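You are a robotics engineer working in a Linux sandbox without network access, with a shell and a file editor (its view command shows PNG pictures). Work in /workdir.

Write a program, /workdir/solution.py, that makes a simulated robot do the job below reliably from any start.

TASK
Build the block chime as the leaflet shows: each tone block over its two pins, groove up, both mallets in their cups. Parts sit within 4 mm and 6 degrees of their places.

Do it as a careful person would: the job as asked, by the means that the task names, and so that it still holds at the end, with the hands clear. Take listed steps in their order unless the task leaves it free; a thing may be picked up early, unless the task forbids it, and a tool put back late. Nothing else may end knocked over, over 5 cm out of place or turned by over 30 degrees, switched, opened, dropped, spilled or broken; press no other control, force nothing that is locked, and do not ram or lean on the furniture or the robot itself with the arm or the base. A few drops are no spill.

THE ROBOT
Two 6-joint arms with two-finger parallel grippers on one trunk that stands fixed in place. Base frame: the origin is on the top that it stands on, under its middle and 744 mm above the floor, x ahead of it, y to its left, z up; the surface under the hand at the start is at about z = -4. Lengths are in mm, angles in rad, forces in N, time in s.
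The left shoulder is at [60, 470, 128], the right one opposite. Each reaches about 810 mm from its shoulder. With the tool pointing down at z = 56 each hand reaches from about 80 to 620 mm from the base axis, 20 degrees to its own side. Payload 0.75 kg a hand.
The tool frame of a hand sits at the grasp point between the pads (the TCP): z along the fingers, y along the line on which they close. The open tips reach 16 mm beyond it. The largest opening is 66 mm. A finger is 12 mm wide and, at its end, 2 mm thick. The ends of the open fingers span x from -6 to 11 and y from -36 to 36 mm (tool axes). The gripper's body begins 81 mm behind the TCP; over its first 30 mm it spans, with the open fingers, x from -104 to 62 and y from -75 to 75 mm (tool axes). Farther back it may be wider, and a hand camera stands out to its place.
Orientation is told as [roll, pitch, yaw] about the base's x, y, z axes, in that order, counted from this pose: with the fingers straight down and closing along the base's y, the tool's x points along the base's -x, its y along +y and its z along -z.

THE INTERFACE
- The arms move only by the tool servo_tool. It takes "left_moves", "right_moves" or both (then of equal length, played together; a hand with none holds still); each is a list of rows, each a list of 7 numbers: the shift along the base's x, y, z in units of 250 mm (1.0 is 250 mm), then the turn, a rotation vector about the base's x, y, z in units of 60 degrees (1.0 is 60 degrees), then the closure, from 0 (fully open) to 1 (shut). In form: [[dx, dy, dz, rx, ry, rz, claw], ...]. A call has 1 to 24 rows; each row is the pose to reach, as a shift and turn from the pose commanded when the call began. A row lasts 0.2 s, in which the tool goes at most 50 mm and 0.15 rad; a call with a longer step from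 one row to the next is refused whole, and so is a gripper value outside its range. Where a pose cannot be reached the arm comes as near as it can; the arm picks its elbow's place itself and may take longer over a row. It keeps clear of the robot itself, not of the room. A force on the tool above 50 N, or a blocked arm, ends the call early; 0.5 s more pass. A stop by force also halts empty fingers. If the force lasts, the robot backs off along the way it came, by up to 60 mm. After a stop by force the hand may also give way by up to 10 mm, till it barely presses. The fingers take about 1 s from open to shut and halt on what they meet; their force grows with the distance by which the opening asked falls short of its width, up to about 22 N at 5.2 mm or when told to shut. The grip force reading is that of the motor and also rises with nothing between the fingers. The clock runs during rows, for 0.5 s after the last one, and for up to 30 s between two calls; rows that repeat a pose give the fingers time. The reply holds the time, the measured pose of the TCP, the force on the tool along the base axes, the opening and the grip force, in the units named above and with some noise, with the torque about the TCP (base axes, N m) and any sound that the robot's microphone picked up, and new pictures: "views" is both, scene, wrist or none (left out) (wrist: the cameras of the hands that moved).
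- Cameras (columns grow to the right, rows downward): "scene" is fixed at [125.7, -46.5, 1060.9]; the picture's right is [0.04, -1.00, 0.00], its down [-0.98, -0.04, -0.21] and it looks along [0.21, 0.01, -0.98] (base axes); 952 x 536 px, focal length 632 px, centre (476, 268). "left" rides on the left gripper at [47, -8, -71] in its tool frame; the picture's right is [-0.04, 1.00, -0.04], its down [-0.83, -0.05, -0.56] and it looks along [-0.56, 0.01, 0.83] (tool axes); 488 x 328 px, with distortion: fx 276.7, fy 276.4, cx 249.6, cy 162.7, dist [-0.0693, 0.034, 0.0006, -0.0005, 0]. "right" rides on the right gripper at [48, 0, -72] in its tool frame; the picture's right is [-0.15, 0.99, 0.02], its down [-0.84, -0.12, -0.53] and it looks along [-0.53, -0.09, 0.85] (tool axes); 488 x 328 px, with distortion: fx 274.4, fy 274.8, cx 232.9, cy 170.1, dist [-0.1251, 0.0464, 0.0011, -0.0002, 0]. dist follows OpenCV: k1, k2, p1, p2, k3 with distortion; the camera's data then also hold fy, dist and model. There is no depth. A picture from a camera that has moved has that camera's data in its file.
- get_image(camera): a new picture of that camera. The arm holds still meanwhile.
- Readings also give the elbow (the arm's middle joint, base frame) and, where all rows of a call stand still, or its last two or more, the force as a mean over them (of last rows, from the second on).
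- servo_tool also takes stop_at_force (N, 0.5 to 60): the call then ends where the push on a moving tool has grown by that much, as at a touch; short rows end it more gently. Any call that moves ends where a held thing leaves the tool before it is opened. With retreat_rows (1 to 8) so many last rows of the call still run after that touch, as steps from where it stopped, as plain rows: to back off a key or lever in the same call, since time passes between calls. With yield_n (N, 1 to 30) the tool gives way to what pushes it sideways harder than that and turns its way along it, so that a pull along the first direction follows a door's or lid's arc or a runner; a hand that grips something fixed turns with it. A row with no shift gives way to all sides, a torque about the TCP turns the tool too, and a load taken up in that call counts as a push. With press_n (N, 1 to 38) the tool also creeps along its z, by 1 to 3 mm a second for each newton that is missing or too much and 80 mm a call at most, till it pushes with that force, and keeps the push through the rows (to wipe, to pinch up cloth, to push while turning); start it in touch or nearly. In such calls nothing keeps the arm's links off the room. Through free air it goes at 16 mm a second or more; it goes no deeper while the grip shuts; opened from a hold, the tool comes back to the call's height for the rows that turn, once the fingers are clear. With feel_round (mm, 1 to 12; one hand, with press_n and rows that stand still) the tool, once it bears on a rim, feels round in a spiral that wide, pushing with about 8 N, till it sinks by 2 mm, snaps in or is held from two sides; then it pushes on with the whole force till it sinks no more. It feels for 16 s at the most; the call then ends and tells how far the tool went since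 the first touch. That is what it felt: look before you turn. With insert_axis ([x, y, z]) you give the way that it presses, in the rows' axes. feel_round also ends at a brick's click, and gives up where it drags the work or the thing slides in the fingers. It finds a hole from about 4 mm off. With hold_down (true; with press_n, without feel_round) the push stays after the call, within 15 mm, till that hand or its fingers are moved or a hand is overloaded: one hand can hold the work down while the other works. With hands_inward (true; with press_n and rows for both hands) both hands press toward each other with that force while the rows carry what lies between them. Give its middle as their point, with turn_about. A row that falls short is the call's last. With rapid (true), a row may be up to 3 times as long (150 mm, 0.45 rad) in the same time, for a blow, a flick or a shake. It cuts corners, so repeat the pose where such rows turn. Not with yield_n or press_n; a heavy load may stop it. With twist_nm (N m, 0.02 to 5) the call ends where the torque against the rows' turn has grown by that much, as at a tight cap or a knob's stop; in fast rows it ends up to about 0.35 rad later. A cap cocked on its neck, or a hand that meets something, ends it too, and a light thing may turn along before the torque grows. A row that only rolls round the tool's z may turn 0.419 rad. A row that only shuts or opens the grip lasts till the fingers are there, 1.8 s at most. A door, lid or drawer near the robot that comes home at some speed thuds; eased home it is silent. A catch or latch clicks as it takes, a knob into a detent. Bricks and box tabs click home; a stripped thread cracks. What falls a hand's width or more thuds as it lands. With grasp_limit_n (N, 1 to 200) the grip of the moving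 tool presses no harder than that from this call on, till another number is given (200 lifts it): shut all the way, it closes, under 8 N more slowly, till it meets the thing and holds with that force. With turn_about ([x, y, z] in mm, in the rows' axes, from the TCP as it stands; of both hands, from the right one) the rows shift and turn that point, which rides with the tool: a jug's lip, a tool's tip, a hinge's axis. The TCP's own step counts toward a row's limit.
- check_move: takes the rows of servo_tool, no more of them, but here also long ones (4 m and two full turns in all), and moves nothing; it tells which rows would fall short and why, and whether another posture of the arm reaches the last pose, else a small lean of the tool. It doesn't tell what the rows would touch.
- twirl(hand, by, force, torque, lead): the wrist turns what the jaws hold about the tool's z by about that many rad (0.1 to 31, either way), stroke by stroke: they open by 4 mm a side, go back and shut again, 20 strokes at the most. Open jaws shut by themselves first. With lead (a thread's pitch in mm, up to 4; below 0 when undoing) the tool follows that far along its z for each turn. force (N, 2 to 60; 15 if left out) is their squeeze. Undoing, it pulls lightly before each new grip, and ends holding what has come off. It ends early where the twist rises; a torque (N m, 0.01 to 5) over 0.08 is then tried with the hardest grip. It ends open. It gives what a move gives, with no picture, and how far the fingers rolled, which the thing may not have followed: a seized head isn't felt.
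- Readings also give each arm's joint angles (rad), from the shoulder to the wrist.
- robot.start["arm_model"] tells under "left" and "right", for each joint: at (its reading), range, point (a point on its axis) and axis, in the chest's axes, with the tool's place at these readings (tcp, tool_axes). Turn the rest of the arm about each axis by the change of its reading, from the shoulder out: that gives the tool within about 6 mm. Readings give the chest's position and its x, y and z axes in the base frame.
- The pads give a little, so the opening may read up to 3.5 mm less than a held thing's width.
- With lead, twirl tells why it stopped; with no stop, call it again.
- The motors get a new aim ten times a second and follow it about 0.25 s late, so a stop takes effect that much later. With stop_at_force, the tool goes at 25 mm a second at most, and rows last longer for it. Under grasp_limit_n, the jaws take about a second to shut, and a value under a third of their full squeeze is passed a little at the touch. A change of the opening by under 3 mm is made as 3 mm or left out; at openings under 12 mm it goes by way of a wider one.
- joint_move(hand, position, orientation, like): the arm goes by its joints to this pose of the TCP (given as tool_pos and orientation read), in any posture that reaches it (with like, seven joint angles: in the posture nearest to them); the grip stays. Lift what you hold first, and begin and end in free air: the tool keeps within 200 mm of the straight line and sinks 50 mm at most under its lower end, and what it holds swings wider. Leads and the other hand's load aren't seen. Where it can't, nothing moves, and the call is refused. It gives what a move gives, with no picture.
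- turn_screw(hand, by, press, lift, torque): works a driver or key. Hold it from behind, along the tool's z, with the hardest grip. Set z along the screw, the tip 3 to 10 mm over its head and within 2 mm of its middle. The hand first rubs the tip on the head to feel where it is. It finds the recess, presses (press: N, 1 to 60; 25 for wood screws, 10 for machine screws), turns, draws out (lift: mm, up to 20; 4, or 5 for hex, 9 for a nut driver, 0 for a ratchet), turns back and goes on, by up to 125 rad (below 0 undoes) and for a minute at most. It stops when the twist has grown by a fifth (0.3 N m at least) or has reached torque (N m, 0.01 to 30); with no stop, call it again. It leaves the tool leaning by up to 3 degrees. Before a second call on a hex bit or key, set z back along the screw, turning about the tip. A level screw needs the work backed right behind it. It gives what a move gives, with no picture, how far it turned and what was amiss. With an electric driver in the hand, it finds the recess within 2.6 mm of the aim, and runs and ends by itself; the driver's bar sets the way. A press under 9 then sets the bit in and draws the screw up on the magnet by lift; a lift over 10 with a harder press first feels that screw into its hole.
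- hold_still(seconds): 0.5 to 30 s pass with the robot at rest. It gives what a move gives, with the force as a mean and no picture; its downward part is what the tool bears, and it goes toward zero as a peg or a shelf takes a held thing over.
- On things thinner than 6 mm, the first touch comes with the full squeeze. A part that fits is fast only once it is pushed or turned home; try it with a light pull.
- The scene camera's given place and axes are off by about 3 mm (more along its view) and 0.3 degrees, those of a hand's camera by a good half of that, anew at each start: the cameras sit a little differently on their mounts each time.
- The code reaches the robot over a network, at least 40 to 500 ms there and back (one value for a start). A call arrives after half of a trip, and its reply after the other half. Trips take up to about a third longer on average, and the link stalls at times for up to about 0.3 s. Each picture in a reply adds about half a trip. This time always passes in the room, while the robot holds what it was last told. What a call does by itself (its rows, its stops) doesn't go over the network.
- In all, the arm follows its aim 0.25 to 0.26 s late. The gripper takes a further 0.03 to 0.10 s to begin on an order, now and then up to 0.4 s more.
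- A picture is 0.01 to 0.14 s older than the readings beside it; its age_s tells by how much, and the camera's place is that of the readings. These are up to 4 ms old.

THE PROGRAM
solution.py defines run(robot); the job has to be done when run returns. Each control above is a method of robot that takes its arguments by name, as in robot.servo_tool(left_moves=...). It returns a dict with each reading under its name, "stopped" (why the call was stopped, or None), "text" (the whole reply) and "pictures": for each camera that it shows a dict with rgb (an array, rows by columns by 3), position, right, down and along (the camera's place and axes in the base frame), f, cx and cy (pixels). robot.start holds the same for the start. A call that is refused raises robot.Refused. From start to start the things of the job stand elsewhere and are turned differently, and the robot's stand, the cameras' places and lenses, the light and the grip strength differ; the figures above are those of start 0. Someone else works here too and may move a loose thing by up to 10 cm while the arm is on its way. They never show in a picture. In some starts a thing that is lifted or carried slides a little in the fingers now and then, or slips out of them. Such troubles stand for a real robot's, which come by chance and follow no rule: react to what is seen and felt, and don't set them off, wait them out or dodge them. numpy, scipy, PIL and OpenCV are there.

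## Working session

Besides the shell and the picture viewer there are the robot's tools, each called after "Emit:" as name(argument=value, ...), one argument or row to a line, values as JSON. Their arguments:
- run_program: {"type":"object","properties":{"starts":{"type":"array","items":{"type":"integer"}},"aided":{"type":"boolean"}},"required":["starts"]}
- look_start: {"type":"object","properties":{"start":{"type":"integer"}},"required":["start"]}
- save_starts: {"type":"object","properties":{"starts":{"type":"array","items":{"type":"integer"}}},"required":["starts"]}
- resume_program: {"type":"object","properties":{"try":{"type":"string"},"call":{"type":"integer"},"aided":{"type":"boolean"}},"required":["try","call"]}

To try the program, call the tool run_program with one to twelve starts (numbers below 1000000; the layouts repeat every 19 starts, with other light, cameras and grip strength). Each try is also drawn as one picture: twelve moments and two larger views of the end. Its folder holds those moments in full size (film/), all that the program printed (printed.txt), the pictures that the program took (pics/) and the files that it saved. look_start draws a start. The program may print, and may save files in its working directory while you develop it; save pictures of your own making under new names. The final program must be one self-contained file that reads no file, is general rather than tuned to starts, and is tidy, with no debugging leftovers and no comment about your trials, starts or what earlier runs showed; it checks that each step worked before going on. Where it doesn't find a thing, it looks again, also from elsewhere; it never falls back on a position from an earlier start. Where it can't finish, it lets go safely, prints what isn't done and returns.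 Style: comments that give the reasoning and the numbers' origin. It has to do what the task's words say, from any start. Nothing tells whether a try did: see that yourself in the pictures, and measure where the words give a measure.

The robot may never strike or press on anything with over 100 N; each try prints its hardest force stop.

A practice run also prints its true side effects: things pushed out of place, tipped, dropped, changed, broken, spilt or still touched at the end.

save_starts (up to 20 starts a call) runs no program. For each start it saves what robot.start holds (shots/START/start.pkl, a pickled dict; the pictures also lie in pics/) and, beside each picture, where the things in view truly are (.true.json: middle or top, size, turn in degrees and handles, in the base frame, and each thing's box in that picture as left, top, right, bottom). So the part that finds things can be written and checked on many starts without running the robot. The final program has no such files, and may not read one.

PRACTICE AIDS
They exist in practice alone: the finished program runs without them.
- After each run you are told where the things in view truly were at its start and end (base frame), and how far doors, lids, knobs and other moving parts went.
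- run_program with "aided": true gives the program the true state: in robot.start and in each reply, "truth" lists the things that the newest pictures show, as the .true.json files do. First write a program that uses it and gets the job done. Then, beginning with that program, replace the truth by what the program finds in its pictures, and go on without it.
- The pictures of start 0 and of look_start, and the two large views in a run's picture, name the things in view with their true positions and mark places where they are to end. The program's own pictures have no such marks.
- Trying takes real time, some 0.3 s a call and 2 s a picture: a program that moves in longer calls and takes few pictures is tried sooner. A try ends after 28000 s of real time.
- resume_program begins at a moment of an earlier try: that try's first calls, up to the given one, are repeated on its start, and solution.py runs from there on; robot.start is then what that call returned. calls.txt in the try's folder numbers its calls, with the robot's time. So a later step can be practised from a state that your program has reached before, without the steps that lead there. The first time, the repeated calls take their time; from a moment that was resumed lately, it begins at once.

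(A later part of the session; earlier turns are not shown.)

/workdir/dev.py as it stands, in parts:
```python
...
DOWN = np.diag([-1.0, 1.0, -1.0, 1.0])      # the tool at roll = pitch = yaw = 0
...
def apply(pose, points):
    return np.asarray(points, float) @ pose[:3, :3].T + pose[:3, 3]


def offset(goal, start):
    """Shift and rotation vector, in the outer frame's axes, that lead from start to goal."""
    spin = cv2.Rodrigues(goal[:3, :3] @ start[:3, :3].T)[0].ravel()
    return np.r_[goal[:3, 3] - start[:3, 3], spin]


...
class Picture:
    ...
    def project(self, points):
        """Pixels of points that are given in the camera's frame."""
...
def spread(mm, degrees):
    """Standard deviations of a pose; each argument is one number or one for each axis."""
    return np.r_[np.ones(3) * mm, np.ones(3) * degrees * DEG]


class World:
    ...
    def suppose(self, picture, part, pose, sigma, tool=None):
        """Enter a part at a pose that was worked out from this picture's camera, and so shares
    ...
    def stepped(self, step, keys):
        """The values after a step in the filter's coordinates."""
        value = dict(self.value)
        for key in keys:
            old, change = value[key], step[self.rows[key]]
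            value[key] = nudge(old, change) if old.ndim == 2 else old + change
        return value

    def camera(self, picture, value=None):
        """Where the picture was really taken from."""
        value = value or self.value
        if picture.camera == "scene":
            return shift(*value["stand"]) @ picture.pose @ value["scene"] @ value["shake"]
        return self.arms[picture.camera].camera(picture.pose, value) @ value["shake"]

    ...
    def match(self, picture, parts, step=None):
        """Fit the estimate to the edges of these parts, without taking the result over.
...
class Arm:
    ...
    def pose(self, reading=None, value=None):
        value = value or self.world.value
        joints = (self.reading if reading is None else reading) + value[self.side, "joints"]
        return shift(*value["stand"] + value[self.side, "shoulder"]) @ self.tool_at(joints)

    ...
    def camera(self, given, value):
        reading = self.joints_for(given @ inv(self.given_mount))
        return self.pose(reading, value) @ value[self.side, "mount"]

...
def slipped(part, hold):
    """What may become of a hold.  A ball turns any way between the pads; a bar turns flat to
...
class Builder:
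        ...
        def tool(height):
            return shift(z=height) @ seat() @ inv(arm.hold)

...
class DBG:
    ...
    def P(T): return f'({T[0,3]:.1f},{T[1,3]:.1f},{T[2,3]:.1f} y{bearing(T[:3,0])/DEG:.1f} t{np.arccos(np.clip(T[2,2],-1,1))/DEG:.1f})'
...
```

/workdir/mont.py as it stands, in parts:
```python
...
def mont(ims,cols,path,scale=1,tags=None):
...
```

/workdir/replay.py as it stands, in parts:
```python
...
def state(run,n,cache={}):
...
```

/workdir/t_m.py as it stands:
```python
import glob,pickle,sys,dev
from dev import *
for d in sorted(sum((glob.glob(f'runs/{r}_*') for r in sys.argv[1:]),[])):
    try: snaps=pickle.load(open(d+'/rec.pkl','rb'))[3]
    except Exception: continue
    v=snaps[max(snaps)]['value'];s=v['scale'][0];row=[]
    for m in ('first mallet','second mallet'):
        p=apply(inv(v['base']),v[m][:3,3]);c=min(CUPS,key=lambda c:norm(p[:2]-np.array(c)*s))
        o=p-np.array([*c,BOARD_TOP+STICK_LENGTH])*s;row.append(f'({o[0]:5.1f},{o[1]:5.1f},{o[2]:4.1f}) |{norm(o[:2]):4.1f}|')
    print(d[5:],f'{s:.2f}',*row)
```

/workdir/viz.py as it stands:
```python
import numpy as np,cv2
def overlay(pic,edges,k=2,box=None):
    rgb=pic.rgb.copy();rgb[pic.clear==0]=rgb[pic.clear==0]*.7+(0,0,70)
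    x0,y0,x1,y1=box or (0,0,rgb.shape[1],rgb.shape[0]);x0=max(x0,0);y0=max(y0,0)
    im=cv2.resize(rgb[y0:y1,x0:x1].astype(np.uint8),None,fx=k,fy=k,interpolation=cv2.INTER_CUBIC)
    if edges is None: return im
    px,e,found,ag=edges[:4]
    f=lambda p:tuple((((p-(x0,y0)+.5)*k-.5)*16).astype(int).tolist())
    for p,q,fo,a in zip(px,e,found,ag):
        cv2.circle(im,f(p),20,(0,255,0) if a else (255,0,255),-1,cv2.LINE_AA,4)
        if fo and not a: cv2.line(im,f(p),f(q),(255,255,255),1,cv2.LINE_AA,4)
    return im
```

Emit:
run_program(
  starts=[218,219,220,221,222,223,224,225,226,227],
)

```text
start 218: the program ran to its end; ended at 917 s after 651 calls; force stops 0; side effects: none; picture: runs/031_start218/film.png
truly, at the start (base frame, mm): chime base middle [378.0, -102.0, 22.0], turned 100.0 degrees; pinned rail middle [173.0, 4.0, 22.0], turned 89.0 degrees; pinned rail middle [106.0, -196.0, 22.0], turned 104.0 degrees; red grooved tone block middle [392.0, -312.0, 8.0], turned 2.0 degrees; orange grooved tone block middle [388.0, 163.0, 8.0], turned 5.0 degrees; yellow grooved tone block middle [349.0, -488.0, 8.0], turned -22.0 degrees; green grooved tone block middle [417.0, 118.0, 8.0], turned -171.0 degrees; blue grooved tone block middle [462.0, -387.0, 8.0], turned -170.0 degrees; purple grooved tone block middle [563.0, 219.0, 8.0], turned -7.0 degrees; mallet middle [267.0, -316.0, 77.0], turned -85.0 degrees; mallet middle [273.0, -385.0, 77.0], turned -85.0 degrees; slim copper foil packet middle [398.0, 335.0, 9.0], turned 5.0 degrees; slim dark foil packet middle [229.0, 320.0, 9.0], turned 5.0 degrees; leaflet middle [635.0, -65.0, 135.0], turned -86.0 degrees; slim copper foil packet middle [391.0, 414.0, 9.0], turned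 5.0 degrees; slim silver foil packet middle [222.0, 399.0, 9.0], turned 5.0 degrees
truly, at the end (base frame, mm): chime base middle [378.0, -102.0, 22.0], turned 100.0 degrees; pinned rail middle [439.0, -107.0, 39.0], turned 107.0 degrees; pinned rail middle [323.0, -127.0, 39.0], turned 93.0 degrees; red grooved tone block middle [398.0, -224.0, 48.0], turned 10.0 degrees; orange grooved tone block middle [391.0, -181.0, 48.0], turned -170.0 degrees; yellow grooved tone block middle [385.0, -138.0, 48.0], turned 10.0 degrees; green grooved tone block middle [378.0, -95.0, 48.0], turned 10.0 degrees; blue grooved tone block middle [369.0, -54.0, 48.0], turned -170.0 degrees; purple grooved tone block middle [363.0, -11.0, 48.0], turned 10.0 degrees; mallet middle [322.0, 31.0, 89.0], turned -5.0 degrees; mallet middle [386.0, 43.0, 89.0], turned -64.0 degrees; short divider middle [286.0, -629.0, 19.0], turned -85.0 degrees; short divider middle [321.0, -626.0, 19.0], turned -85.0 degrees; short divider middle [356.0, -623.0, 19.0], turned -85.0 degrees; press base middle [361.0, 587.0, 97.0], turned -85.0 degrees; long divider middle [392.0, -620.0, 19.0], turned -85.0 degrees
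The chime is built.
[651] END calls 651 pics 158 real s 946.07 cpu 168.61

start 219: the program ran to its end; ended at 690 s after 553 calls; force stops 0; side effects: none; picture: runs/031_start219/film.png
truly, at the start (base frame, mm): chime base middle [426.0, -140.0, 17.0], turned -89.0 degrees; pinned rail middle [183.0, -212.0, 16.0], turned -46.0 degrees; pinned rail middle [419.0, -417.0, 16.0], turned -4.0 degrees; red grooved tone block middle [416.0, -360.0, 3.0], turned -1.0 degrees; orange grooved tone block middle [209.0, 85.0, 3.0], turned -20.0 degrees; yellow grooved tone block middle [463.0, -474.0, 3.0], turned 3.0 degrees; green grooved tone block middle [170.0, -19.0, 3.0], turned 6.0 degrees; blue grooved tone block middle [468.0, -528.0, 3.0], turned 1.0 degrees; purple grooved tone block middle [486.0, 162.0, 3.0], turned 121.0 degrees; mallet middle [251.0, -362.0, 72.0], turned -89.0 degrees; mallet middle [252.0, -430.0, 72.0], turned -89.0 degrees; slim dark foil packet middle [262.0, 276.0, 3.0], turned 1.0 degrees; slim copper foil packet middle [432.0, 279.0, 3.0], turned 1.0 degrees; leaflet middle [637.0, -162.0, 118.0], turned -90.0 degrees; slim silver foil packet middle [260.0, 356.0, 3.0], turned 1.0 degrees; slim copper foil packet middle [430.0, 359.0, 3.0], turned 1.0 degrees
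truly, at the end (base frame, mm): chime base middle [426.0, -140.0, 17.0], turned -89.0 degrees; pinned rail middle [368.0, -126.0, 33.0], turned -82.0 degrees; pinned rail middle [485.0, -122.0, 33.0], turned 84.0 degrees; red grooved tone block middle [424.0, -17.0, 43.0], turned 2.0 degrees; orange grooved tone block middle [425.0, -59.0, 43.0], turned 2.0 degrees; yellow grooved tone block middle [426.0, -103.0, 43.0], turned 2.0 degrees; green grooved tone block middle [428.0, -144.0, 43.0], turned 2.0 degrees; blue grooved tone block middle [427.0, -189.0, 43.0], turned 2.0 degrees; purple grooved tone block middle [428.0, -231.0, 43.0], turned -178.0 degrees; mallet middle [398.0, -279.0, 84.0], turned -88.0 degrees; mallet middle [459.0, -278.0, 84.0], turned -153.0 degrees; short divider middle [286.0, -673.0, 14.0], turned -89.0 degrees; short divider middle [251.0, -674.0, 14.0], turned -89.0 degrees; short divider middle [322.0, -673.0, 14.0], turned -89.0 degrees; long divider middle [358.0, -672.0, 14.0], turned -89.0 degrees; press beam middle [298.0, 532.0, 4.0], turned -89.0 degrees
The chime is built.
[553] END calls 553 pics 126 real s 749.97 cpu 96.46

start 220: the program ran to its end; ended at 674 s after 530 calls; force stops 0; side effects: none; picture: runs/031_start220/film.png
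truly, at the start (base frame, mm): chime base middle [385.0, -210.0, 16.0], turned -89.0 degrees; pinned rail middle [99.0, -159.0, 15.0], turned -100.0 degrees; pinned rail middle [204.0, -209.0, 15.0], turned 94.0 degrees; red grooved tone block middle [376.0, -451.0, 2.0], turned -5.0 degrees; orange grooved tone block middle [233.0, 43.0, 2.0], turned 76.0 degrees; yellow grooved tone block middle [330.0, -528.0, 2.0], turned 12.0 degrees; green grooved tone block middle [404.0, 13.0, 2.0], turned -3.0 degrees; blue grooved tone block middle [530.0, -524.0, 2.0], turned 176.0 degrees; purple grooved tone block middle [396.0, 146.0, 2.0], turned -9.0 degrees; mallet middle [212.0, -403.0, 71.0], turned -91.0 degrees; mallet middle [209.0, -472.0, 71.0], turned -91.0 degrees; slim dark foil packet middle [237.0, 232.0, 2.0], turned -1.0 degrees; slim copper foil packet middle [407.0, 230.0, 2.0], turned -1.0 degrees; slim silver foil packet middle [238.0, 312.0, 2.0], turned -1.0 degrees; slim copper foil packet middle [408.0, 310.0, 2.0], turned -1.0 degrees; leaflet middle [607.0, -207.0, 135.0], turned -91.0 degrees
truly, at the end (base frame, mm): chime base middle [385.0, -210.0, 16.0], turned -89.0 degrees; pinned rail middle [443.0, -193.0, 32.0], turned -96.0 degrees; pinned rail middle [326.0, -195.0, 32.0], turned 98.0 degrees; red grooved tone block middle [382.0, -88.0, 41.0], turned 1.0 degrees; orange grooved tone block middle [384.0, -130.0, 41.0], turned 1.0 degrees; yellow grooved tone block middle [384.0, -173.0, 41.0], turned 1.0 degrees; green grooved tone block middle [386.0, -214.0, 41.0], turned 1.0 degrees; blue grooved tone block middle [386.0, -258.0, 41.0], turned -179.0 degrees; purple grooved tone block middle [387.0, -299.0, 41.0], turned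 -179.0 degrees; mallet middle [352.0, -351.0, 82.0], turned -90.0 degrees; mallet middle [418.0, -350.0, 82.0], turned -71.0 degrees; short divider middle [273.0, -719.0, 12.0], turned -91.0 degrees; long divider middle [307.0, -719.0, 12.0], turned -91.0 degrees; short divider middle [240.0, -718.0, 12.0], turned -91.0 degrees; long divider middle [340.0, -719.0, 12.0], turned -91.0 degrees; short divider middle [206.0, -718.0, 12.0], turned -91.0 degrees
The chime is built.
[530] END calls 530 pics 119 real s 701.34 cpu 81.25

start 221: the program ran to its end; ended at 788 s after 505 calls; force stops 0; side effects: none; picture: runs/031_start221/film.png
truly, at the start (base frame, mm): chime base middle [426.0, -125.0, 17.0], turned -86.0 degrees; pinned rail middle [184.0, -177.0, 17.0], turned 76.0 degrees; pinned rail middle [263.0, -144.0, 17.0], turned -83.0 degrees; red grooved tone block middle [441.0, -313.0, 4.0], turned 5.0 degrees; orange grooved tone block middle [430.0, 179.0, 4.0], turned 151.0 degrees; yellow grooved tone block middle [443.0, -448.0, 4.0], turned -170.0 degrees; green grooved tone block middle [310.0, 62.0, 4.0], turned -6.0 degrees; blue grooved tone block middle [609.0, -381.0, 4.0], turned 18.0 degrees; purple grooved tone block middle [172.0, 149.0, 4.0], turned 74.0 degrees; mallet middle [265.0, -326.0, 70.0], turned -86.0 degrees; mallet middle [267.0, -393.0, 70.0], turned -86.0 degrees; slim copper foil packet middle [409.0, 321.0, 4.0], turned 4.0 degrees; slim dark foil packet middle [240.0, 310.0, 4.0], turned 4.0 degrees; leaflet middle [640.0, -74.0, 129.0], turned -86.0 degrees; slim copper foil packet middle [404.0, 401.0, 4.0], turned 4.0 degrees; slim silver foil packet middle [234.0, 389.0, 4.0], turned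 4.0 degrees
truly, at the end (base frame, mm): chime base middle [426.0, -125.0, 17.0], turned -86.0 degrees; pinned rail middle [481.0, -105.0, 33.0], turned 87.0 degrees; pinned rail middle [369.0, -114.0, 33.0], turned -79.0 degrees; red grooved tone block middle [417.0, -9.0, 42.0], turned 4.0 degrees; orange grooved tone block middle [421.0, -49.0, 42.0], turned 4.0 degrees; yellow grooved tone block middle [424.0, -89.0, 42.0], turned -176.0 degrees; green grooved tone block middle [426.0, -130.0, 42.0], turned -176.0 degrees; blue grooved tone block middle [431.0, -170.0, 42.0], turned 4.0 degrees; purple grooved tone block middle [433.0, -211.0, 42.0], turned 4.0 degrees; mallet middle [466.0, -256.0, 81.0], turned -86.0 degrees; mallet middle [404.0, -259.0, 81.0], turned -87.0 degrees; short divider middle [281.0, -640.0, 15.0], turned -86.0 degrees; short divider middle [316.0, -638.0, 15.0], turned -86.0 degrees; short divider middle [350.0, -635.0, 15.0], turned -86.0 degrees; long divider middle [385.0, -633.0, 15.0], turned -86.0 degrees; press base middle [377.0, 575.0, 93.0], turned -86.0 degrees
The chime is built.
[505] END calls 505 pics 117 real s 772.68 cpu 79.07

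start 222: the program ran to its end; ended at 923 s after 619 calls; force stops 0; side effects: none; picture: runs/031_start222/film.png
truly, at the start (base frame, mm): chime base middle [419.0, -132.0, 16.0], turned -84.0 degrees; pinned rail middle [187.0, -137.0, 15.0], turned -91.0 degrees; pinned rail middle [265.0, -165.0, 15.0], turned -79.0 degrees; red grooved tone block middle [435.0, -365.0, 2.0], turned -166.0 degrees; orange grooved tone block middle [461.0, 142.0, 2.0], turned 9.0 degrees; yellow grooved tone block middle [526.0, -434.0, 2.0], turned -7.0 degrees; green grooved tone block middle [402.0, 82.0, 2.0], turned 2.0 degrees; blue grooved tone block middle [446.0, -516.0, 2.0], turned 171.0 degrees; purple grooved tone block middle [446.0, 219.0, 2.0], turned -11.0 degrees; mallet middle [272.0, -409.0, 71.0], turned -87.0 degrees; slim dark foil packet middle [251.0, 295.0, 3.0], turned 3.0 degrees; slim copper foil packet middle [421.0, 306.0, 3.0], turned 3.0 degrees; leaflet middle [641.0, -131.0, 123.0], turned -88.0 degrees; slim silver foil packet middle [246.0, 375.0, 3.0], turned 3.0 degrees; slim copper foil packet middle [416.0, 385.0, 3.0], turned 3.0 degrees; wing nut middle [201.0, 450.0, 4.0], turned -87.0 degrees
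truly, at the end (base frame, mm): chime base middle [419.0, -132.0, 16.0], turned -84.0 degrees; pinned rail middle [475.0, -111.0, 32.0], turned -92.0 degrees; pinned rail middle [358.0, -122.0, 32.0], turned -77.0 degrees; red grooved tone block middle [405.0, -11.0, 42.0], turned -175.0 degrees; orange grooved tone block middle [409.0, -54.0, 42.0], turned -174.0 degrees; yellow grooved tone block middle [413.0, -97.0, 42.0], turned 6.0 degrees; green grooved tone block middle [417.0, -139.0, 42.0], turned -174.0 degrees; blue grooved tone block middle [423.0, -181.0, 42.0], turned -175.0 degrees; purple grooved tone block middle [426.0, -224.0, 42.0], turned -175.0 degrees; mallet middle [464.0, -268.0, 83.0], turned -86.0 degrees; mallet middle [399.0, -274.0, 83.0], turned -87.0 degrees; short divider middle [283.0, -655.0, 13.0], turned -87.0 degrees; short divider middle [318.0, -652.0, 13.0], turned -87.0 degrees; short divider middle [354.0, -650.0, 13.0], turned -87.0 degrees; press base middle [390.0, 559.0, 91.0], turned -87.0 degrees; long divider middle [389.0, -648.0, 13.0], turned -87.0 degrees
The chime is built.
[619] END calls 619 pics 133 real s 853.33 cpu 83.87

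start 223: the simulator could not run this start; take another

start 224: the program ran to its end; ended at 731 s after 532 calls; force stops 0; side effects: none; picture: runs/031_start224/film.png
truly, at the start (base frame, mm): chime base middle [450.0, -222.0, 13.0], turned -85.0 degrees; pinned rail middle [246.0, -219.0, 12.0], turned -73.0 degrees; pinned rail middle [315.0, -213.0, 12.0], turned -89.0 degrees; red grooved tone block middle [457.0, -439.0, 0.0], turned 6.0 degrees; orange grooved tone block middle [551.0, 68.0, 0.0], turned -153.0 degrees; yellow grooved tone block middle [350.0, -521.0, 0.0], turned 176.0 degrees; green grooved tone block middle [216.0, -3.0, 0.0], turned -168.0 degrees; blue grooved tone block middle [119.0, -305.0, 0.0], turned -42.0 degrees; purple grooved tone block middle [366.0, 58.0, 0.0], turned -22.0 degrees; mallet middle [296.0, -403.0, 62.0], turned -85.0 degrees; mallet middle [299.0, -466.0, 62.0], turned -85.0 degrees; slim dark foil packet middle [261.0, 233.0, 2.0], turned 5.0 degrees; slim copper foil packet middle [430.0, 248.0, 2.0], turned 5.0 degrees; slim silver foil packet middle [254.0, 313.0, 2.0], turned 5.0 degrees; slim copper foil packet middle [423.0, 328.0, 2.0], turned 5.0 degrees; leaflet middle [664.0, -204.0, 118.0], turned -88.0 degrees
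truly, at the end (base frame, mm): chime base middle [450.0, -222.0, 13.0], turned -85.0 degrees; pinned rail middle [396.0, -212.0, 28.0], turned -79.0 degrees; pinned rail middle [501.0, -203.0, 28.0], turned -93.0 degrees; red grooved tone block middle [440.0, -113.0, 36.0], turned 5.0 degrees; orange grooved tone block middle [444.0, -149.0, 36.0], turned -175.0 degrees; yellow grooved tone block middle [446.0, -190.0, 36.0], turned -175.0 degrees; green grooved tone block middle [449.0, -228.0, 36.0], turned -175.0 degrees; blue grooved tone block middle [452.0, -266.0, 36.0], turned -175.0 degrees; purple grooved tone block middle [454.0, -304.0, 36.0], turned 5.0 degrees; mallet middle [428.0, -348.0, 73.0], turned -64.0 degrees; mallet middle [486.0, -345.0, 73.0], turned -65.0 degrees; short divider middle [316.0, -715.0, 12.0], turned -85.0 degrees; short divider middle [351.0, -712.0, 12.0], turned -85.0 degrees; press base middle [393.0, 501.0, 90.0], turned -85.0 degrees; press beam middle [279.0, 491.0, 2.0], turned -85.0 degrees; short divider middle [386.0, -709.0, 12.0], turned -85.0 degrees
The chime is built.
[532] END calls 532 pics 124 real s 750.53 cpu 80.37

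start 225: the program ran to its end; ended at 1073 s after 772 calls; force stops 0; side effects: none; picture: runs/031_start225/film.png
truly, at the start (base frame, mm): chime base middle [423.0, -204.0, 19.0], turned 93.0 degrees; pinned rail middle [150.0, -105.0, 19.0], turned 106.0 degrees; pinned rail middle [253.0, -152.0, 19.0], turned -86.0 degrees; red grooved tone block middle [427.0, -401.0, 6.0], turned -4.0 degrees; orange grooved tone block middle [283.0, 106.0, 6.0], turned -166.0 degrees; yellow grooved tone block middle [370.0, -536.0, 6.0], turned -3.0 degrees; green grooved tone block middle [427.0, 21.0, 6.0], turned -3.0 degrees; blue grooved tone block middle [406.0, -457.0, 6.0], turned 5.0 degrees; purple grooved tone block middle [429.0, 129.0, 6.0], turned 113.0 degrees; mallet middle [280.0, -412.0, 71.0], turned -86.0 degrees; mallet middle [282.0, -478.0, 71.0], turned -86.0 degrees; slim dark foil packet middle [251.0, 223.0, 8.0], turned 4.0 degrees; slim copper foil packet middle [420.0, 236.0, 8.0], turned 4.0 degrees; slim silver foil packet middle [245.0, 303.0, 8.0], turned 4.0 degrees; slim copper foil packet middle [414.0, 316.0, 8.0], turned 4.0 degrees; wing nut middle [199.0, 377.0, 9.0], turned -86.0 degrees
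truly, at the end (base frame, mm): chime base middle [423.0, -204.0, 19.0], turned 93.0 degrees; pinned rail middle [479.0, -217.0, 35.0], turned 100.0 degrees; pinned rail middle [369.0, -223.0, 35.0], turned -94.0 degrees; red grooved tone block middle [431.0, -320.0, 43.0], turned 3.0 degrees; orange grooved tone block middle [428.0, -280.0, 43.0], turned -177.0 degrees; yellow grooved tone block middle [425.0, -240.0, 43.0], turned 3.0 degrees; green grooved tone block middle [424.0, -200.0, 43.0], turned 3.0 degrees; blue grooved tone block middle [421.0, -159.0, 43.0], turned 2.0 degrees; purple grooved tone block middle [418.0, -121.0, 43.0], turned -177.0 degrees; mallet middle [385.0, -72.0, 82.0], turned 31.0 degrees; mallet middle [444.0, -70.0, 82.0], turned 30.0 degrees; short divider middle [298.0, -726.0, 18.0], turned -86.0 degrees; short divider middle [332.0, -723.0, 18.0], turned -86.0 degrees; short divider middle [367.0, -721.0, 18.0], turned -86.0 degrees; press base middle [386.0, 489.0, 96.0], turned -86.0 degrees; press beam middle [271.0, 480.0, 8.0], turned -86.0 degrees
The chime is built.
[772] END calls 772 pics 160 real s 1135.86 cpu 158.46

start 226: the program ran to its end; ended at 771 s after 594 calls; force stops 0; side effects: none; picture: runs/031_start226/film.png
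truly, at the start (base frame, mm): chime base middle [411.0, -126.0, 16.0], turned -86.0 degrees; pinned rail middle [210.0, -124.0, 15.0], turned -87.0 degrees; pinned rail middle [269.0, -125.0, 15.0], turned -90.0 degrees; red grooved tone block middle [94.0, -132.0, 3.0], turned 84.0 degrees; orange grooved tone block middle [401.0, 132.0, 3.0], turned 6.0 degrees; yellow grooved tone block middle [421.0, -313.0, 3.0], turned -175.0 degrees; green grooved tone block middle [429.0, 82.0, 3.0], turned -1.0 degrees; blue grooved tone block middle [399.0, -403.0, 3.0], turned 151.0 degrees; purple grooved tone block middle [544.0, 205.0, 3.0], turned 10.0 degrees; mallet middle [268.0, -338.0, 65.0], turned -86.0 degrees; mallet middle [269.0, -401.0, 65.0], turned -86.0 degrees; slim dark foil packet middle [243.0, 299.0, 5.0], turned 4.0 degrees; slim copper foil packet middle [413.0, 311.0, 5.0], turned 4.0 degrees; leaflet middle [635.0, -37.0, 126.0], turned -87.0 degrees; slim silver foil packet middle [238.0, 379.0, 5.0], turned 4.0 degrees; slim copper foil packet middle [407.0, 391.0, 5.0], turned 4.0 degrees
truly, at the end (base frame, mm): chime base middle [411.0, -126.0, 16.0], turned -86.0 degrees; pinned rail middle [463.0, -108.0, 31.0], turned -94.0 degrees; pinned rail middle [357.0, -115.0, 31.0], turned -79.0 degrees; red grooved tone block middle [405.0, -16.0, 39.0], turned 4.0 degrees; orange grooved tone block middle [406.0, -55.0, 39.0], turned -176.0 degrees; yellow grooved tone block middle [409.0, -93.0, 39.0], turned -176.0 degrees; green grooved tone block middle [410.0, -131.0, 39.0], turned -176.0 degrees; blue grooved tone block middle [412.0, -171.0, 39.0], turned -176.0 degrees; purple grooved tone block middle [415.0, -209.0, 39.0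], turned -176.0 degrees; mallet middle [448.0, -250.0, 76.0], turned -86.0 degrees; mallet middle [391.0, -255.0, 76.0], turned -86.0 degrees; short divider middle [284.0, -650.0, 15.0], turned -86.0 degrees; short divider middle [319.0, -648.0, 15.0], turned -86.0 degrees; short divider middle [353.0, -646.0, 15.0], turned -86.0 degrees; long divider middle [387.0, -643.0, 15.0], turned -86.0 degrees; press base middle [380.0, 564.0, 93.0], turned -86.0 degrees
The chime is built.
[594] END calls 594 pics 135 real s 776.87 cpu 95.92

start 227: the program ran to its end; ended at 1017 s after 868 calls; force stops 0; side effects: none; picture: runs/031_start227/film.png
truly, at the start (base frame, mm): chime base middle [410.0, -157.0, 16.0], turned -90.0 degrees; pinned rail middle [193.0, -117.0, 16.0], turned -87.0 degrees; pinned rail middle [272.0, -45.0, 16.0], turned -89.0 degrees; red grooved tone block middle [391.0, -353.0, 3.0], turned -176.0 degrees; orange grooved tone block middle [488.0, 159.0, 3.0], turned 0.0 degrees; yellow grooved tone block middle [357.0, -473.0, 3.0], turned -69.0 degrees; green grooved tone block middle [375.0, 81.0, 3.0], turned -4.0 degrees; blue grooved tone block middle [180.0, -412.0, 3.0], turned -85.0 degrees; purple grooved tone block middle [306.0, 172.0, 3.0], turned -18.0 degrees; mallet middle [252.0, -334.0, 69.0], turned -88.0 degrees; mallet middle [252.0, -401.0, 69.0], turned -88.0 degrees; slim copper foil packet middle [420.0, 307.0, 3.0], turned 2.0 degrees; slim dark foil packet middle [250.0, 301.0, 3.0], turned 2.0 degrees; leaflet middle [644.0, -95.0, 121.0], turned -90.0 degrees; slim copper foil packet middle [417.0, 387.0, 3.0], turned 2.0 degrees; slim silver foil packet middle [247.0, 381.0,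 3.0], turned 2.0 degrees
truly, at the end (base frame, mm): chime base middle [410.0, -157.0, 16.0], turned -90.0 degrees; pinned rail middle [467.0, -142.0, 32.0], turned -98.0 degrees; pinned rail middle [354.0, -141.0, 32.0], turned -84.0 degrees; red grooved tone block middle [412.0, -38.0, 41.0], turned -1.0 degrees; orange grooved tone block middle [411.0, -80.0, 41.0], turned 179.0 degrees; yellow grooved tone block middle [409.0, -122.0, 41.0], turned 0.0 degrees; green grooved tone block middle [410.0, -162.0, 41.0], turned 179.0 degrees; blue grooved tone block middle [409.0, -204.0, 41.0], turned 0.0 degrees; purple grooved tone block middle [408.0, -244.0, 41.0], turned 180.0 degrees; mallet middle [378.0, -294.0, 81.0], turned -87.0 degrees; mallet middle [438.0, -293.0, 81.0], turned -88.0 degrees; short divider middle [291.0, -648.0, 14.0], turned -88.0 degrees; short divider middle [256.0, -649.0, 14.0], turned -88.0 degrees; short divider middle [326.0, -647.0, 14.0], turned -88.0 degrees; long divider middle [362.0, -645.0, 14.0], turned -88.0 degrees; long divider middle [397.0, -644.0, 14.0], turned -88.0 degrees
The chime is built.
[868] END calls 868 pics 162 real s 997.54 cpu 116.09
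```

```bash
cd /workdir && export OMP_NUM_THREADS=1; cp -r src old/src_031; N=12 ./rep 031; python t_m.py 031; for d in runs/031_*; do grep leaflet $d/log.txt | awk '$3>0.75' | tr -s ' ' | tr '\n' ';'; echo ${d##*_}; done
```

```text
== 031_start218 10 placed; The chime is built.
== 031_start219 10 placed; The chime is built.
[465] SETBACK the first mallet is not seen in the fingers
== 031_start220 10 placed; The chime is built.
== 031_start221 10 placed; The chime is built.
[472] MISSED first mallet False
== 031_start222 10 placed; The chime is built.
== 031_start224 10 placed; The chime is built.
[204] SETBACK the orange block is not where the left hand can take it
[223] SETBACK a finger met something beside the orange block
== 031_start225 12 placed; The chime is built.
[438] SETBACK the second mallet is not seen in the fingers
[492] MISSED second mallet False
[511] MISSED second mallet False
[563] SETBACK the first mallet is not seen in the fingers
[607] MISSED first mallet False
[621] MISSED first mallet False
[646] PLACED first mallet (377.6,-72.4,140.6 y60.2 t0.4) [-8.14 2.01 -0.64] False
[646] SETBACK the first mallet is not seen in its place
[754] PLACED second mallet (444.9,-68.9,146.9 y20.0 t0.7) [ 0.11 -0.27 5.57] False
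[754] SETBACK the second mallet is not seen in its place
== 031_start226 10 placed; The chime is built.
== 031_start227 11 placed; The chime is built.
[57] SETBACK the right arm stopped in row 6 (right hand): the held thing left the tool; the commanded pose is 
[86] TURN second rail right 2.10 (160.0,-40.0,0.0 y90.0 t0.0)
[620] SETBACK the right arm stopped in row 19 (right hand): the held thing left the tool; the commanded pose i
[823] PLACED second mallet (381.4,-289.1,144.2 y0.1 t0.1) [ 5.38 4.88 -0.95] False
[823] SETBACK the second mallet is not seen in its place
031_start218 1.08 (  2.6,  0.9,-0.5) | 2.8| (  3.2, -0.2,-0.3) | 3.2|
031_start219 1.07 ( -3.3, -4.2,-1.7) | 5.4| ( -4.8,  1.3,-0.7) | 5.0|
031_start220 1.06 (  1.0, -1.8,-1.8) | 2.1| (  0.9, -6.3, 0.0) | 6.3|
031_start221 1.02 ( -1.9, -1.3, 0.1) | 2.3| ( -0.0,  0.5,-2.3) | 0.5|
031_start222 1.07 (  0.2,  0.7,-1.5) | 0.7| ( -0.7, -2.6,-0.2) | 2.7|
031_start224 0.96 ( -4.1, -4.4,-1.0) | 6.0| (  0.3, -2.3,-2.1) | 2.3|
031_start225 1.00 (  5.4,  1.1, 0.6) | 5.6| (  3.8,  4.5, 1.4) | 5.9|
031_start226 0.96 (  1.9,  0.3, 0.0) | 2.0| ( -0.5,  1.3,-2.0) | 1.4|
031_start227 1.03 (  0.4, -0.5,-2.4) | 0.6| (  5.4, -0.7, 0.2) | 5.5|
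[31] leaflet 1.11 [536. -60.] 428;start218
[7] leaflet 0.86 [ 544. -164.] 412;[24] leaflet 1.30 [ 560. -172.] 412;start219
[7] leaflet 0.88 [ 520. -228.] 460;[24] leaflet 1.42 [ 504. -212.] 444;start220
[7] leaflet 0.83 [552. -84.] 444;[24] leaflet 1.32 [544. -76.] 444;start221
[7] leaflet 0.92 [ 544. -132.] 428;[24] leaflet 1.66 [ 552. -132.] 428;start222
[6] leaflet 0.83 [ 568. -204.] 412;[23] leaflet 1.63 [ 568. -204.] 412;start224
[7] leaflet 0.94 [ 544. -172.] 444;[24] leaflet 1.46 [ 544. -164.] 444;start225
[7] leaflet 0.80 [536. -44.] 412;[24] leaflet 1.44 [536. -44.] 428;start226
[24] leaflet 1.06 [552. -92.] 412;start227
```

View /workdir/runs/031_start225/film.png

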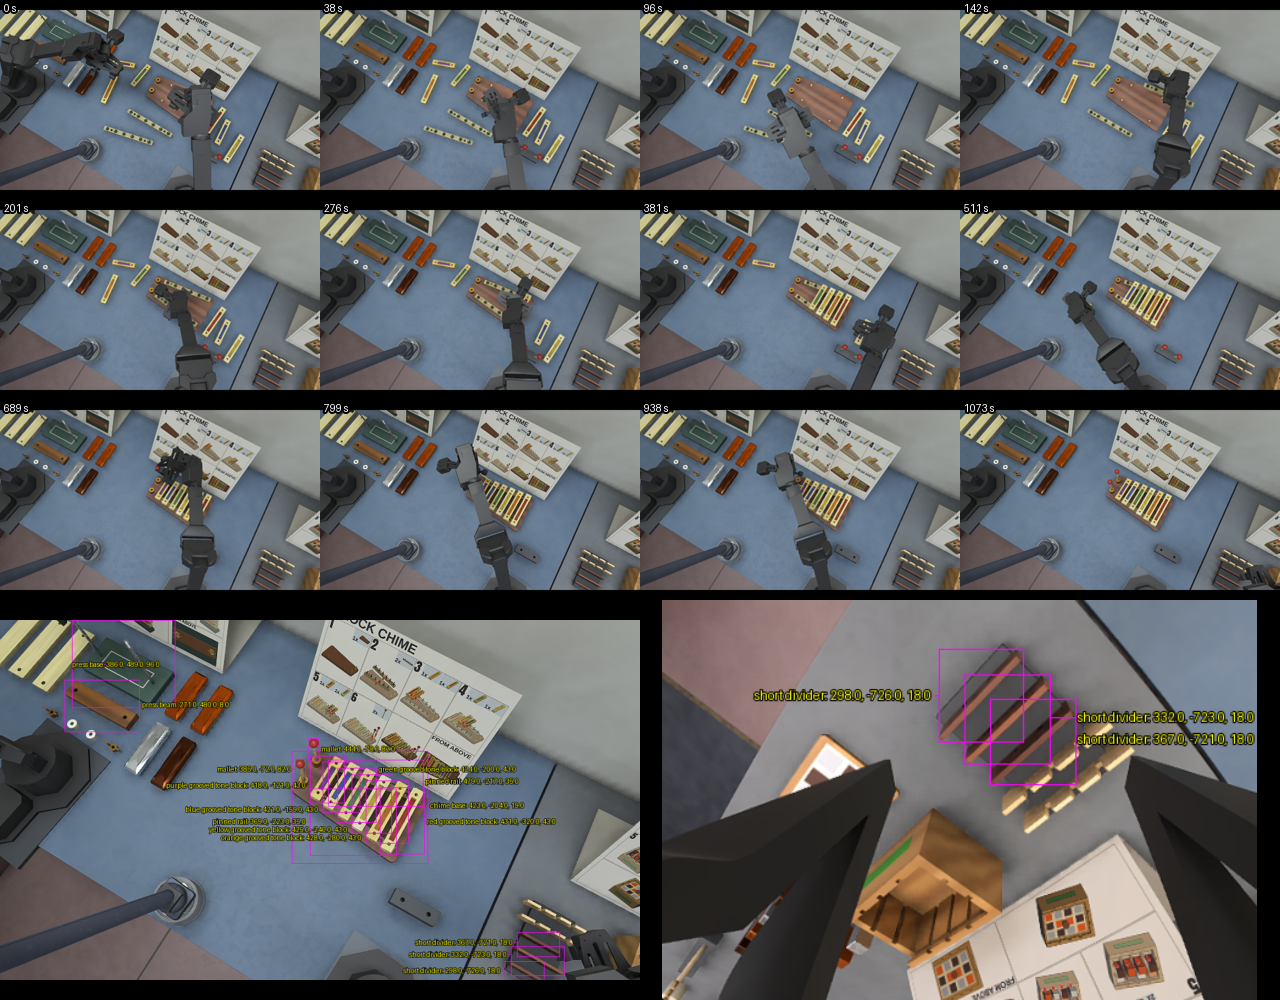

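```bash
cd /workdir && export OMP_NUM_THREADS=1; W=170 ./lg 031:225 420 440 "cand|move"; W=170 ./lg 031:225 545 564 "cand|move";  W=170 ./lg 031:219 447 466 "cand|move"; K=1.15 python replay.py 031:225 438 563 031:219 465
```

```text
[421] look right bas:57/57 1ra:21/24 red:22/22 ora:61/61 yel:65/65 gre:59/59 blu:77/77 pur:76/76
[421] PLACED purple block (418.3,-118.4,37.4 y-177.1 t0.1) [-0.19 -0.86 0.3 -0.21 -0.59 0.51] True
[421] PICK second mallet right (282.6,-476.3,129.8 y0.4 t0.0) cost 0.88 grasp (1.5,0.0,3.8 y0.0 t8.0) open 36.02
[422] travel right (234.1,-476.7,173.6 y0.4 t8.0) room 18.00 ends 30.00 30.00 3 200.00
[425] look right bas:29/30 1ra:1/3! red:8/8 1ma:8/9 2ma:28/28
[426] travel right (284.7,-477.0,165.6 y0.4 t8.0) room 12.67 ends 30.00 24.67 1 165.58
[428] look right bas:5/5 1ma:19/19 2ma:28/28
[433] gap 18.50 22.02
[435] travel right (437.4,-84.2,203.9 y-120.2 t8.1) room 7.73 ends 30.00 25.02 3 204.83
[438] in hand? 15/51!
[438] in hand: 13/15
[438] SETBACK the second mallet is not seen in the fingers
[545] travel right (234.1,-409.2,173.8 y0.4 t8.0) room 18.00 ends 30.00 30.00 3 205.99
[548] look right bas:42/44 1ra:1/1 2ra:0/5![0.23] red:66/66 ora:20/20 1ma:28/28
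[549] travel right (284.5,-409.6,165.5 y0.4 t8.0) room 12.89 ends 30.00 24.89 1 165.49
[551] look right bas:31/36 1ra:1/2 1ma:27/27
[555] gap 18.70 22.02
[557] travel right (371.6,-67.2,204.6 y119.7 t8.1) room 3.81 ends 30.00 29.61 3 205.57
[560] in hand? 15/49!
[560] in hand: 33/33
[560] look bas:63/66 pur:14/21 1ma:33/33 2ma:28/28 hold (-1.1,0.3,-2.0 y1.1 t12.1) d [ 0.84 0.81 -2.85 9.18 0.04 0.45]
[560] feet [ 2.04 18.68 24.67]
[561] travel right (385.4,-72.1,185.6 y120.2 t12.1) room 1.61 ends 23.85 13.59 1 185.61
[563] in hand? 14/29
[563] in hand: 13/13
[563] SETBACK the first mallet is not seen in the fingers
[447] look right bas:66/68 1ra:21/23 2ra:23/24 ora:3/3 yel:47/47 gre:43/44 blu:97/97 pur:93/93
[448] travel right (446.1,-230.4,150.3 y2.7 t0.1) room 18.00 ends 30.00 30.00 1 150.27
[450] look right bas:39/39 2ra:19/21 yel:18/18 gre:37/37 blu:57/57 pur:57/57
[450] PLACED purple block (434.3,-230.5,39.6 y-177.7 t0.1) [-0.74 -0.21 -0.13 -0.74 -0.35 -0.29] True
[450] PICK first mallet right (258.5,-432.0,138.9 y0.3 t0.0) cost 0.01 grasp (1.5,0.0,3.8 y0.0 t8.0) open 37.60
[451] travel right (210.0,-432.2,182.7 y0.3 t8.0) room 18.00 ends 30.00 30.00 3 200.00
[453] look right bas:20/20 1ma:28/28
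[454] travel right (260.6,-432.8,174.7 y0.3 t8.0) room 11.91 ends 30.00 23.91 1 174.71
[456] look right 1ma:28/28 2ma:27/27
[461] gap 19.10 23.60
[463] travel right (483.4,-273.0,215.7 y20.1 t7.9) room 17.55 ends 30.00 29.55 3 215.72
[465] in hand? 14/19
[465] in hand: 14/19
[465] SETBACK the first mallet is not seen in the fingers
```

View /workdir/v/m1.png

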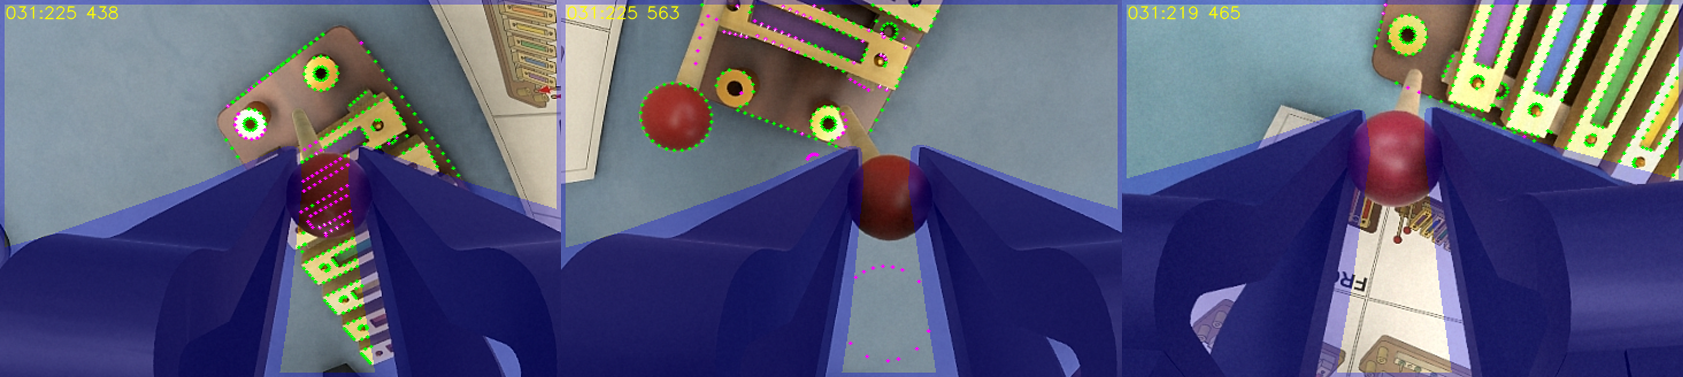

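```bash
cd /workdir && export OMP_NUM_THREADS=1; cat viz.py; cat > t_h2.py <<'E'
import sys,replay,dev
from dev import *
from viz import overlay;from mont import mont
ims=[];tags=[]
for a in sys.argv[1:]:
    if ':' in a: run=a;continue
    b,pic=replay.state(run,int(a));w=b.world;arm=w.arms[pic.camera];part=arm.part;tool=arm.pose();res=[]
    for i,h in enumerate([arm.hold,*slipped(part,arm.hold)]):
        w.suppose(pic,part,tool@h,spread((3,1,3),2),tool);st,_,s=w.match(pic,[part]);s=s[part]
        v=w.stepped(st,w.rows);hh=v[arm.side,'mount']@inv(w.camera(pic,v))@v[part]
        res.append((s.hits,s.count,i,(offset(hh,arm.hold)/spread(1,1)).round(1),DBG.edges))
    print(run,a,'hold',DBG.P(DOWN@arm.hold),res[0][:4])
    res.sort(key=lambda r:-r[0])
    for r in res[:4]: print('   ',r[:4])
    im=overlay(pic,res[0][4],4);c=(pic.project(apply(inv(w.camera(pic)),tool[:3,3]))*4).astype(int)
    ims.append(im[max(c[1]-400,0):max(c[1]-400,0)+600,c[0]-250:c[0]+250]);tags.append(a)
mont(ims,3,'v/m1.png',1,tags)
E
python t_h2.py 031:225 438 563 031:219 465
```

```text
import numpy as np,cv2
def overlay(pic,edges,k=2,box=None):
    rgb=pic.rgb.copy();rgb[pic.clear==0]=rgb[pic.clear==0]*.7+(0,0,70)
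    x0,y0,x1,y1=box or (0,0,rgb.shape[1],rgb.shape[0]);x0=max(x0,0);y0=max(y0,0)
    im=cv2.resize(rgb[y0:y1,x0:x1].astype(np.uint8),None,fx=k,fy=k,interpolation=cv2.INTER_CUBIC)
    if edges is None: return im
    px,e,found,ag=edges[:4]
    f=lambda p:tuple((((p-(x0,y0)+.5)*k-.5)*16).astype(int).tolist())
    for p,q,fo,a in zip(px,e,found,ag):
        cv2.circle(im,f(p),20,(0,255,0) if a else (255,0,255),-1,cv2.LINE_AA,4)
        if fo and not a: cv2.line(im,f(p),f(q),(255,255,255),1,cv2.LINE_AA,4)
    return im
031:225 438 hold (-1.0,-0.6,-4.2 y0.2 t8.1) (15, 51, 0, array([ 0.1,  0.6, -1.9, -1.3,  0.2, -0.2]))
    (20, 33, 49, array([ 0.2,  0.7, -2. ,  5.6, -5. , -0. ]))
    (18, 38, 52, array([ 0.1,  0.6, -1.9,  5.8, 13.2,  0.1]))
    (18, 32, 61, array([-0. ,  0.6, -1.7, 12.5,  9.3, -0.3]))
    (17, 55, 42, array([ 0.1,  0.5, -2. ,  0.1,  5.7,  0. ]))
031:225 563 hold (-1.1,0.3,-2.0 y1.1 t12.1) (14, 29, 0, array([ 0.3, -0.1, -1.1,  0.1, -1.2, -0.2]))
    (22, 50, 45, array([ 0.3, -0.1, -1.1,  0.2, 24.4,  0. ]))
    (22, 40, 49, array([ 0.3, -0.1, -1.1,  4.4, -6.4, -0.4]))
    (21, 35, 42, array([ 0.3, -0.1, -1.2,  0.8,  7.6,  0.3]))
    (20, 57, 35, array([ 0.2, -0.1, -1.1, -6.6, 17.6, -0. ]))
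031:219 465 hold (-1.0,0.2,-3.5 y-0.1 t7.9) (14, 19, 0, array([ 0.3, -0. , -0.9, -2.1, -2.1, -0.3]))
    (20, 33, 25, array([  0.1,  -0.1,  -0.4, -12.6,  13.2,  -0.2]))
    (18, 35, 24, array([  0.1,  -0.2,  -0.4, -10.8,   7.1,  -0. ]))
    (16, 43, 23, array([ -0. ,  -0.1,  -0.2, -11.6,  -0.2,   0.1]))
    (15, 52, 16, array([  0.2,  -0. ,  -0.7, -17.8,  11.5,   0.1]))
```

View /workdir/v/m1.png

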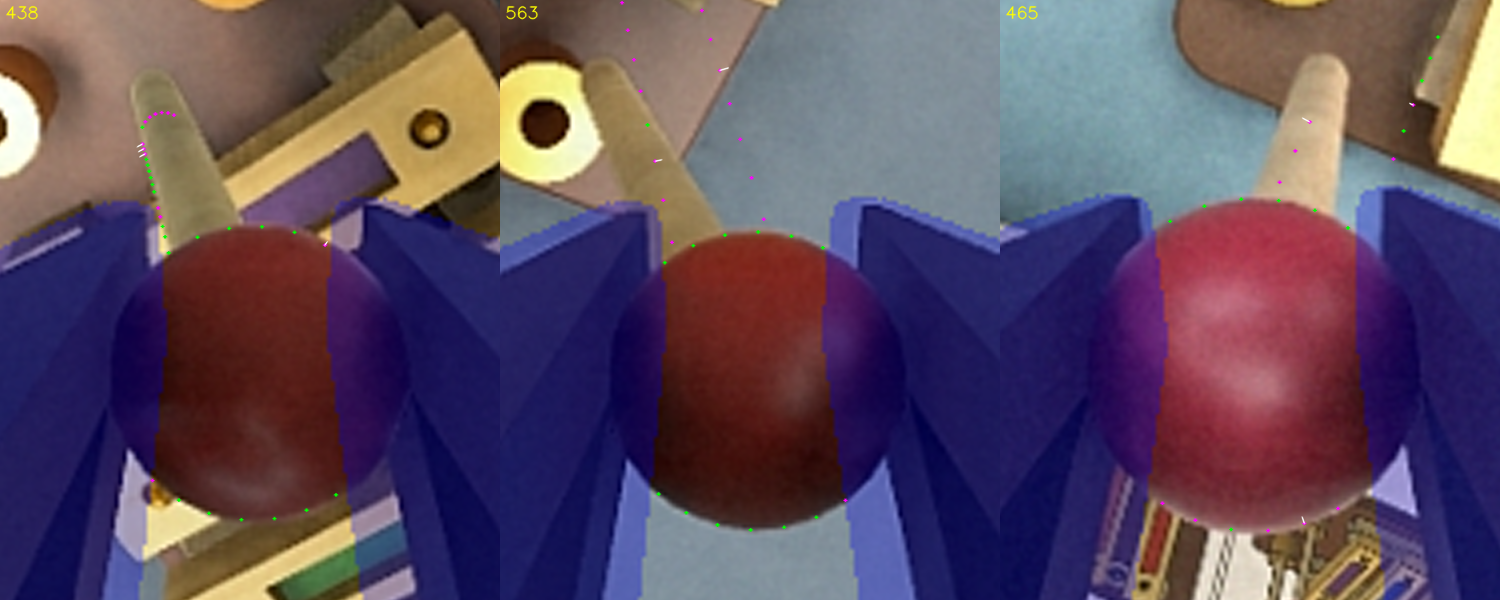

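```bash
cd /workdir && export OMP_NUM_THREADS=1; sed -i 's/    res.sort(key=lambda r:-r\[0\])/    res.sort(key=lambda r:r[1]-2*r[0] if __import__("os").environ.get("EV") else -r[0])/' t_h2.py; EV=1 python t_h2.py 031:219 465; W=170 ./lg 031:219 466 520 "cand|move|travel"
```

```text
031:219 465 hold (-1.0,0.2,-3.5 y-0.1 t7.9) (14, 19, 0, array([ 0.3, -0. , -0.9, -2.1, -2.1, -0.3]))
    (14, 19, 0, array([ 0.3, -0. , -0.9, -2.1, -2.1, -0.3]))
    (14, 19, 41, array([ 0.3, -0. , -0.9, -2.1, -2.1, -0.3]))
    (20, 33, 25, array([  0.1,  -0.1,  -0.4, -12.6,  13.2,  -0.2]))
    (11, 17, 3, array([ -0.4,   0. ,   0.7, -23.2, -14.7,   0.8]))
[476] look right
[476] PICK first mallet right (48.8,-203.9,11.7 y-65.8 t85.3) cost 0.57 grasp (-0.0,9.2,4.1 y90.0 t60.0) open 37.60
[479] look right bas:61/63 1ra:10/19 red:4/10! ora:5/9 yel:20/22 gre:56/67 blu:41/64 pur:60/86 1ma:58/73
[482] look right bas:42/42 1ra:8/15 red:5/10 ora:7/10 yel:30/31 gre:52/64 blu:11/35! 1ma:65/73
[486] gap 21.40 23.60
[491] look bas:49/77[0.55] 1ra:0/1! red:53/53 ora:87/87 yel:97/97 gre:104/104 blu:22/22 pur:2/2 1ma:36/44 hold (-0.4,0.4,-11.4 y-89.7 t60.2) d [-0.27 -0.88 0.47 -0.18 -0.
[491] feet [-14.54 -19.19 22.79]
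[494] look bas:33/46[0.62] 1ra:3/3 red:51/51 ora:84/84 yel:98/98 gre:97/97 blu:8/9 pur:6/7 1ma:28/43 hold (-0.0,0.2,-11.9 y-89.9 t60.2) d [-0.41 -0.17 0.5 0.1 -0.05 0.18]
[494] feet [-3.39 2.66 9.97]
[496] probe F [ 2.4 -0.6 2.8]
[497] look bas:29/42[0.47] 1ra:0/1! red:32/32 ora:63/63 yel:94/95 gre:104/104 blu:35/35 pur:6/6 1ma:25/38 hold (-0.1,0.2,-11.7 y-89.7 t61.6) d [ 0.07 0.05 -0.19 -0.12 -1.
[497] feet [ 1.7 -1.73 -5.21]
[506] look right bas:29/32 2ra:4/4 pur:3/3 1ma:28/28
[509] look right bas:63/70 2ra:16/17 blu:26/26 pur:75/75 1ma:27/28
[509] PLACED first mallet (462.2,-278.4,149.5 y-140.1 t0.5) [-4.42 -0.19 -2.28] True
[509] PICK second mallet right (256.7,-364.2,139.4 y0.0 t0.1) cost 0.05 grasp (1.3,0.8,3.8 y30.0 t8.0) open 37.61
[512] look right bas:104/109 1ra:6/8 gre:9/10 blu:29/29 pur:44/44 2ma:28/28
[515] look right bas:84/100 1ra:5/5 2ra:4/5 blu:11/11 pur:67/67 2ma:27/28
```

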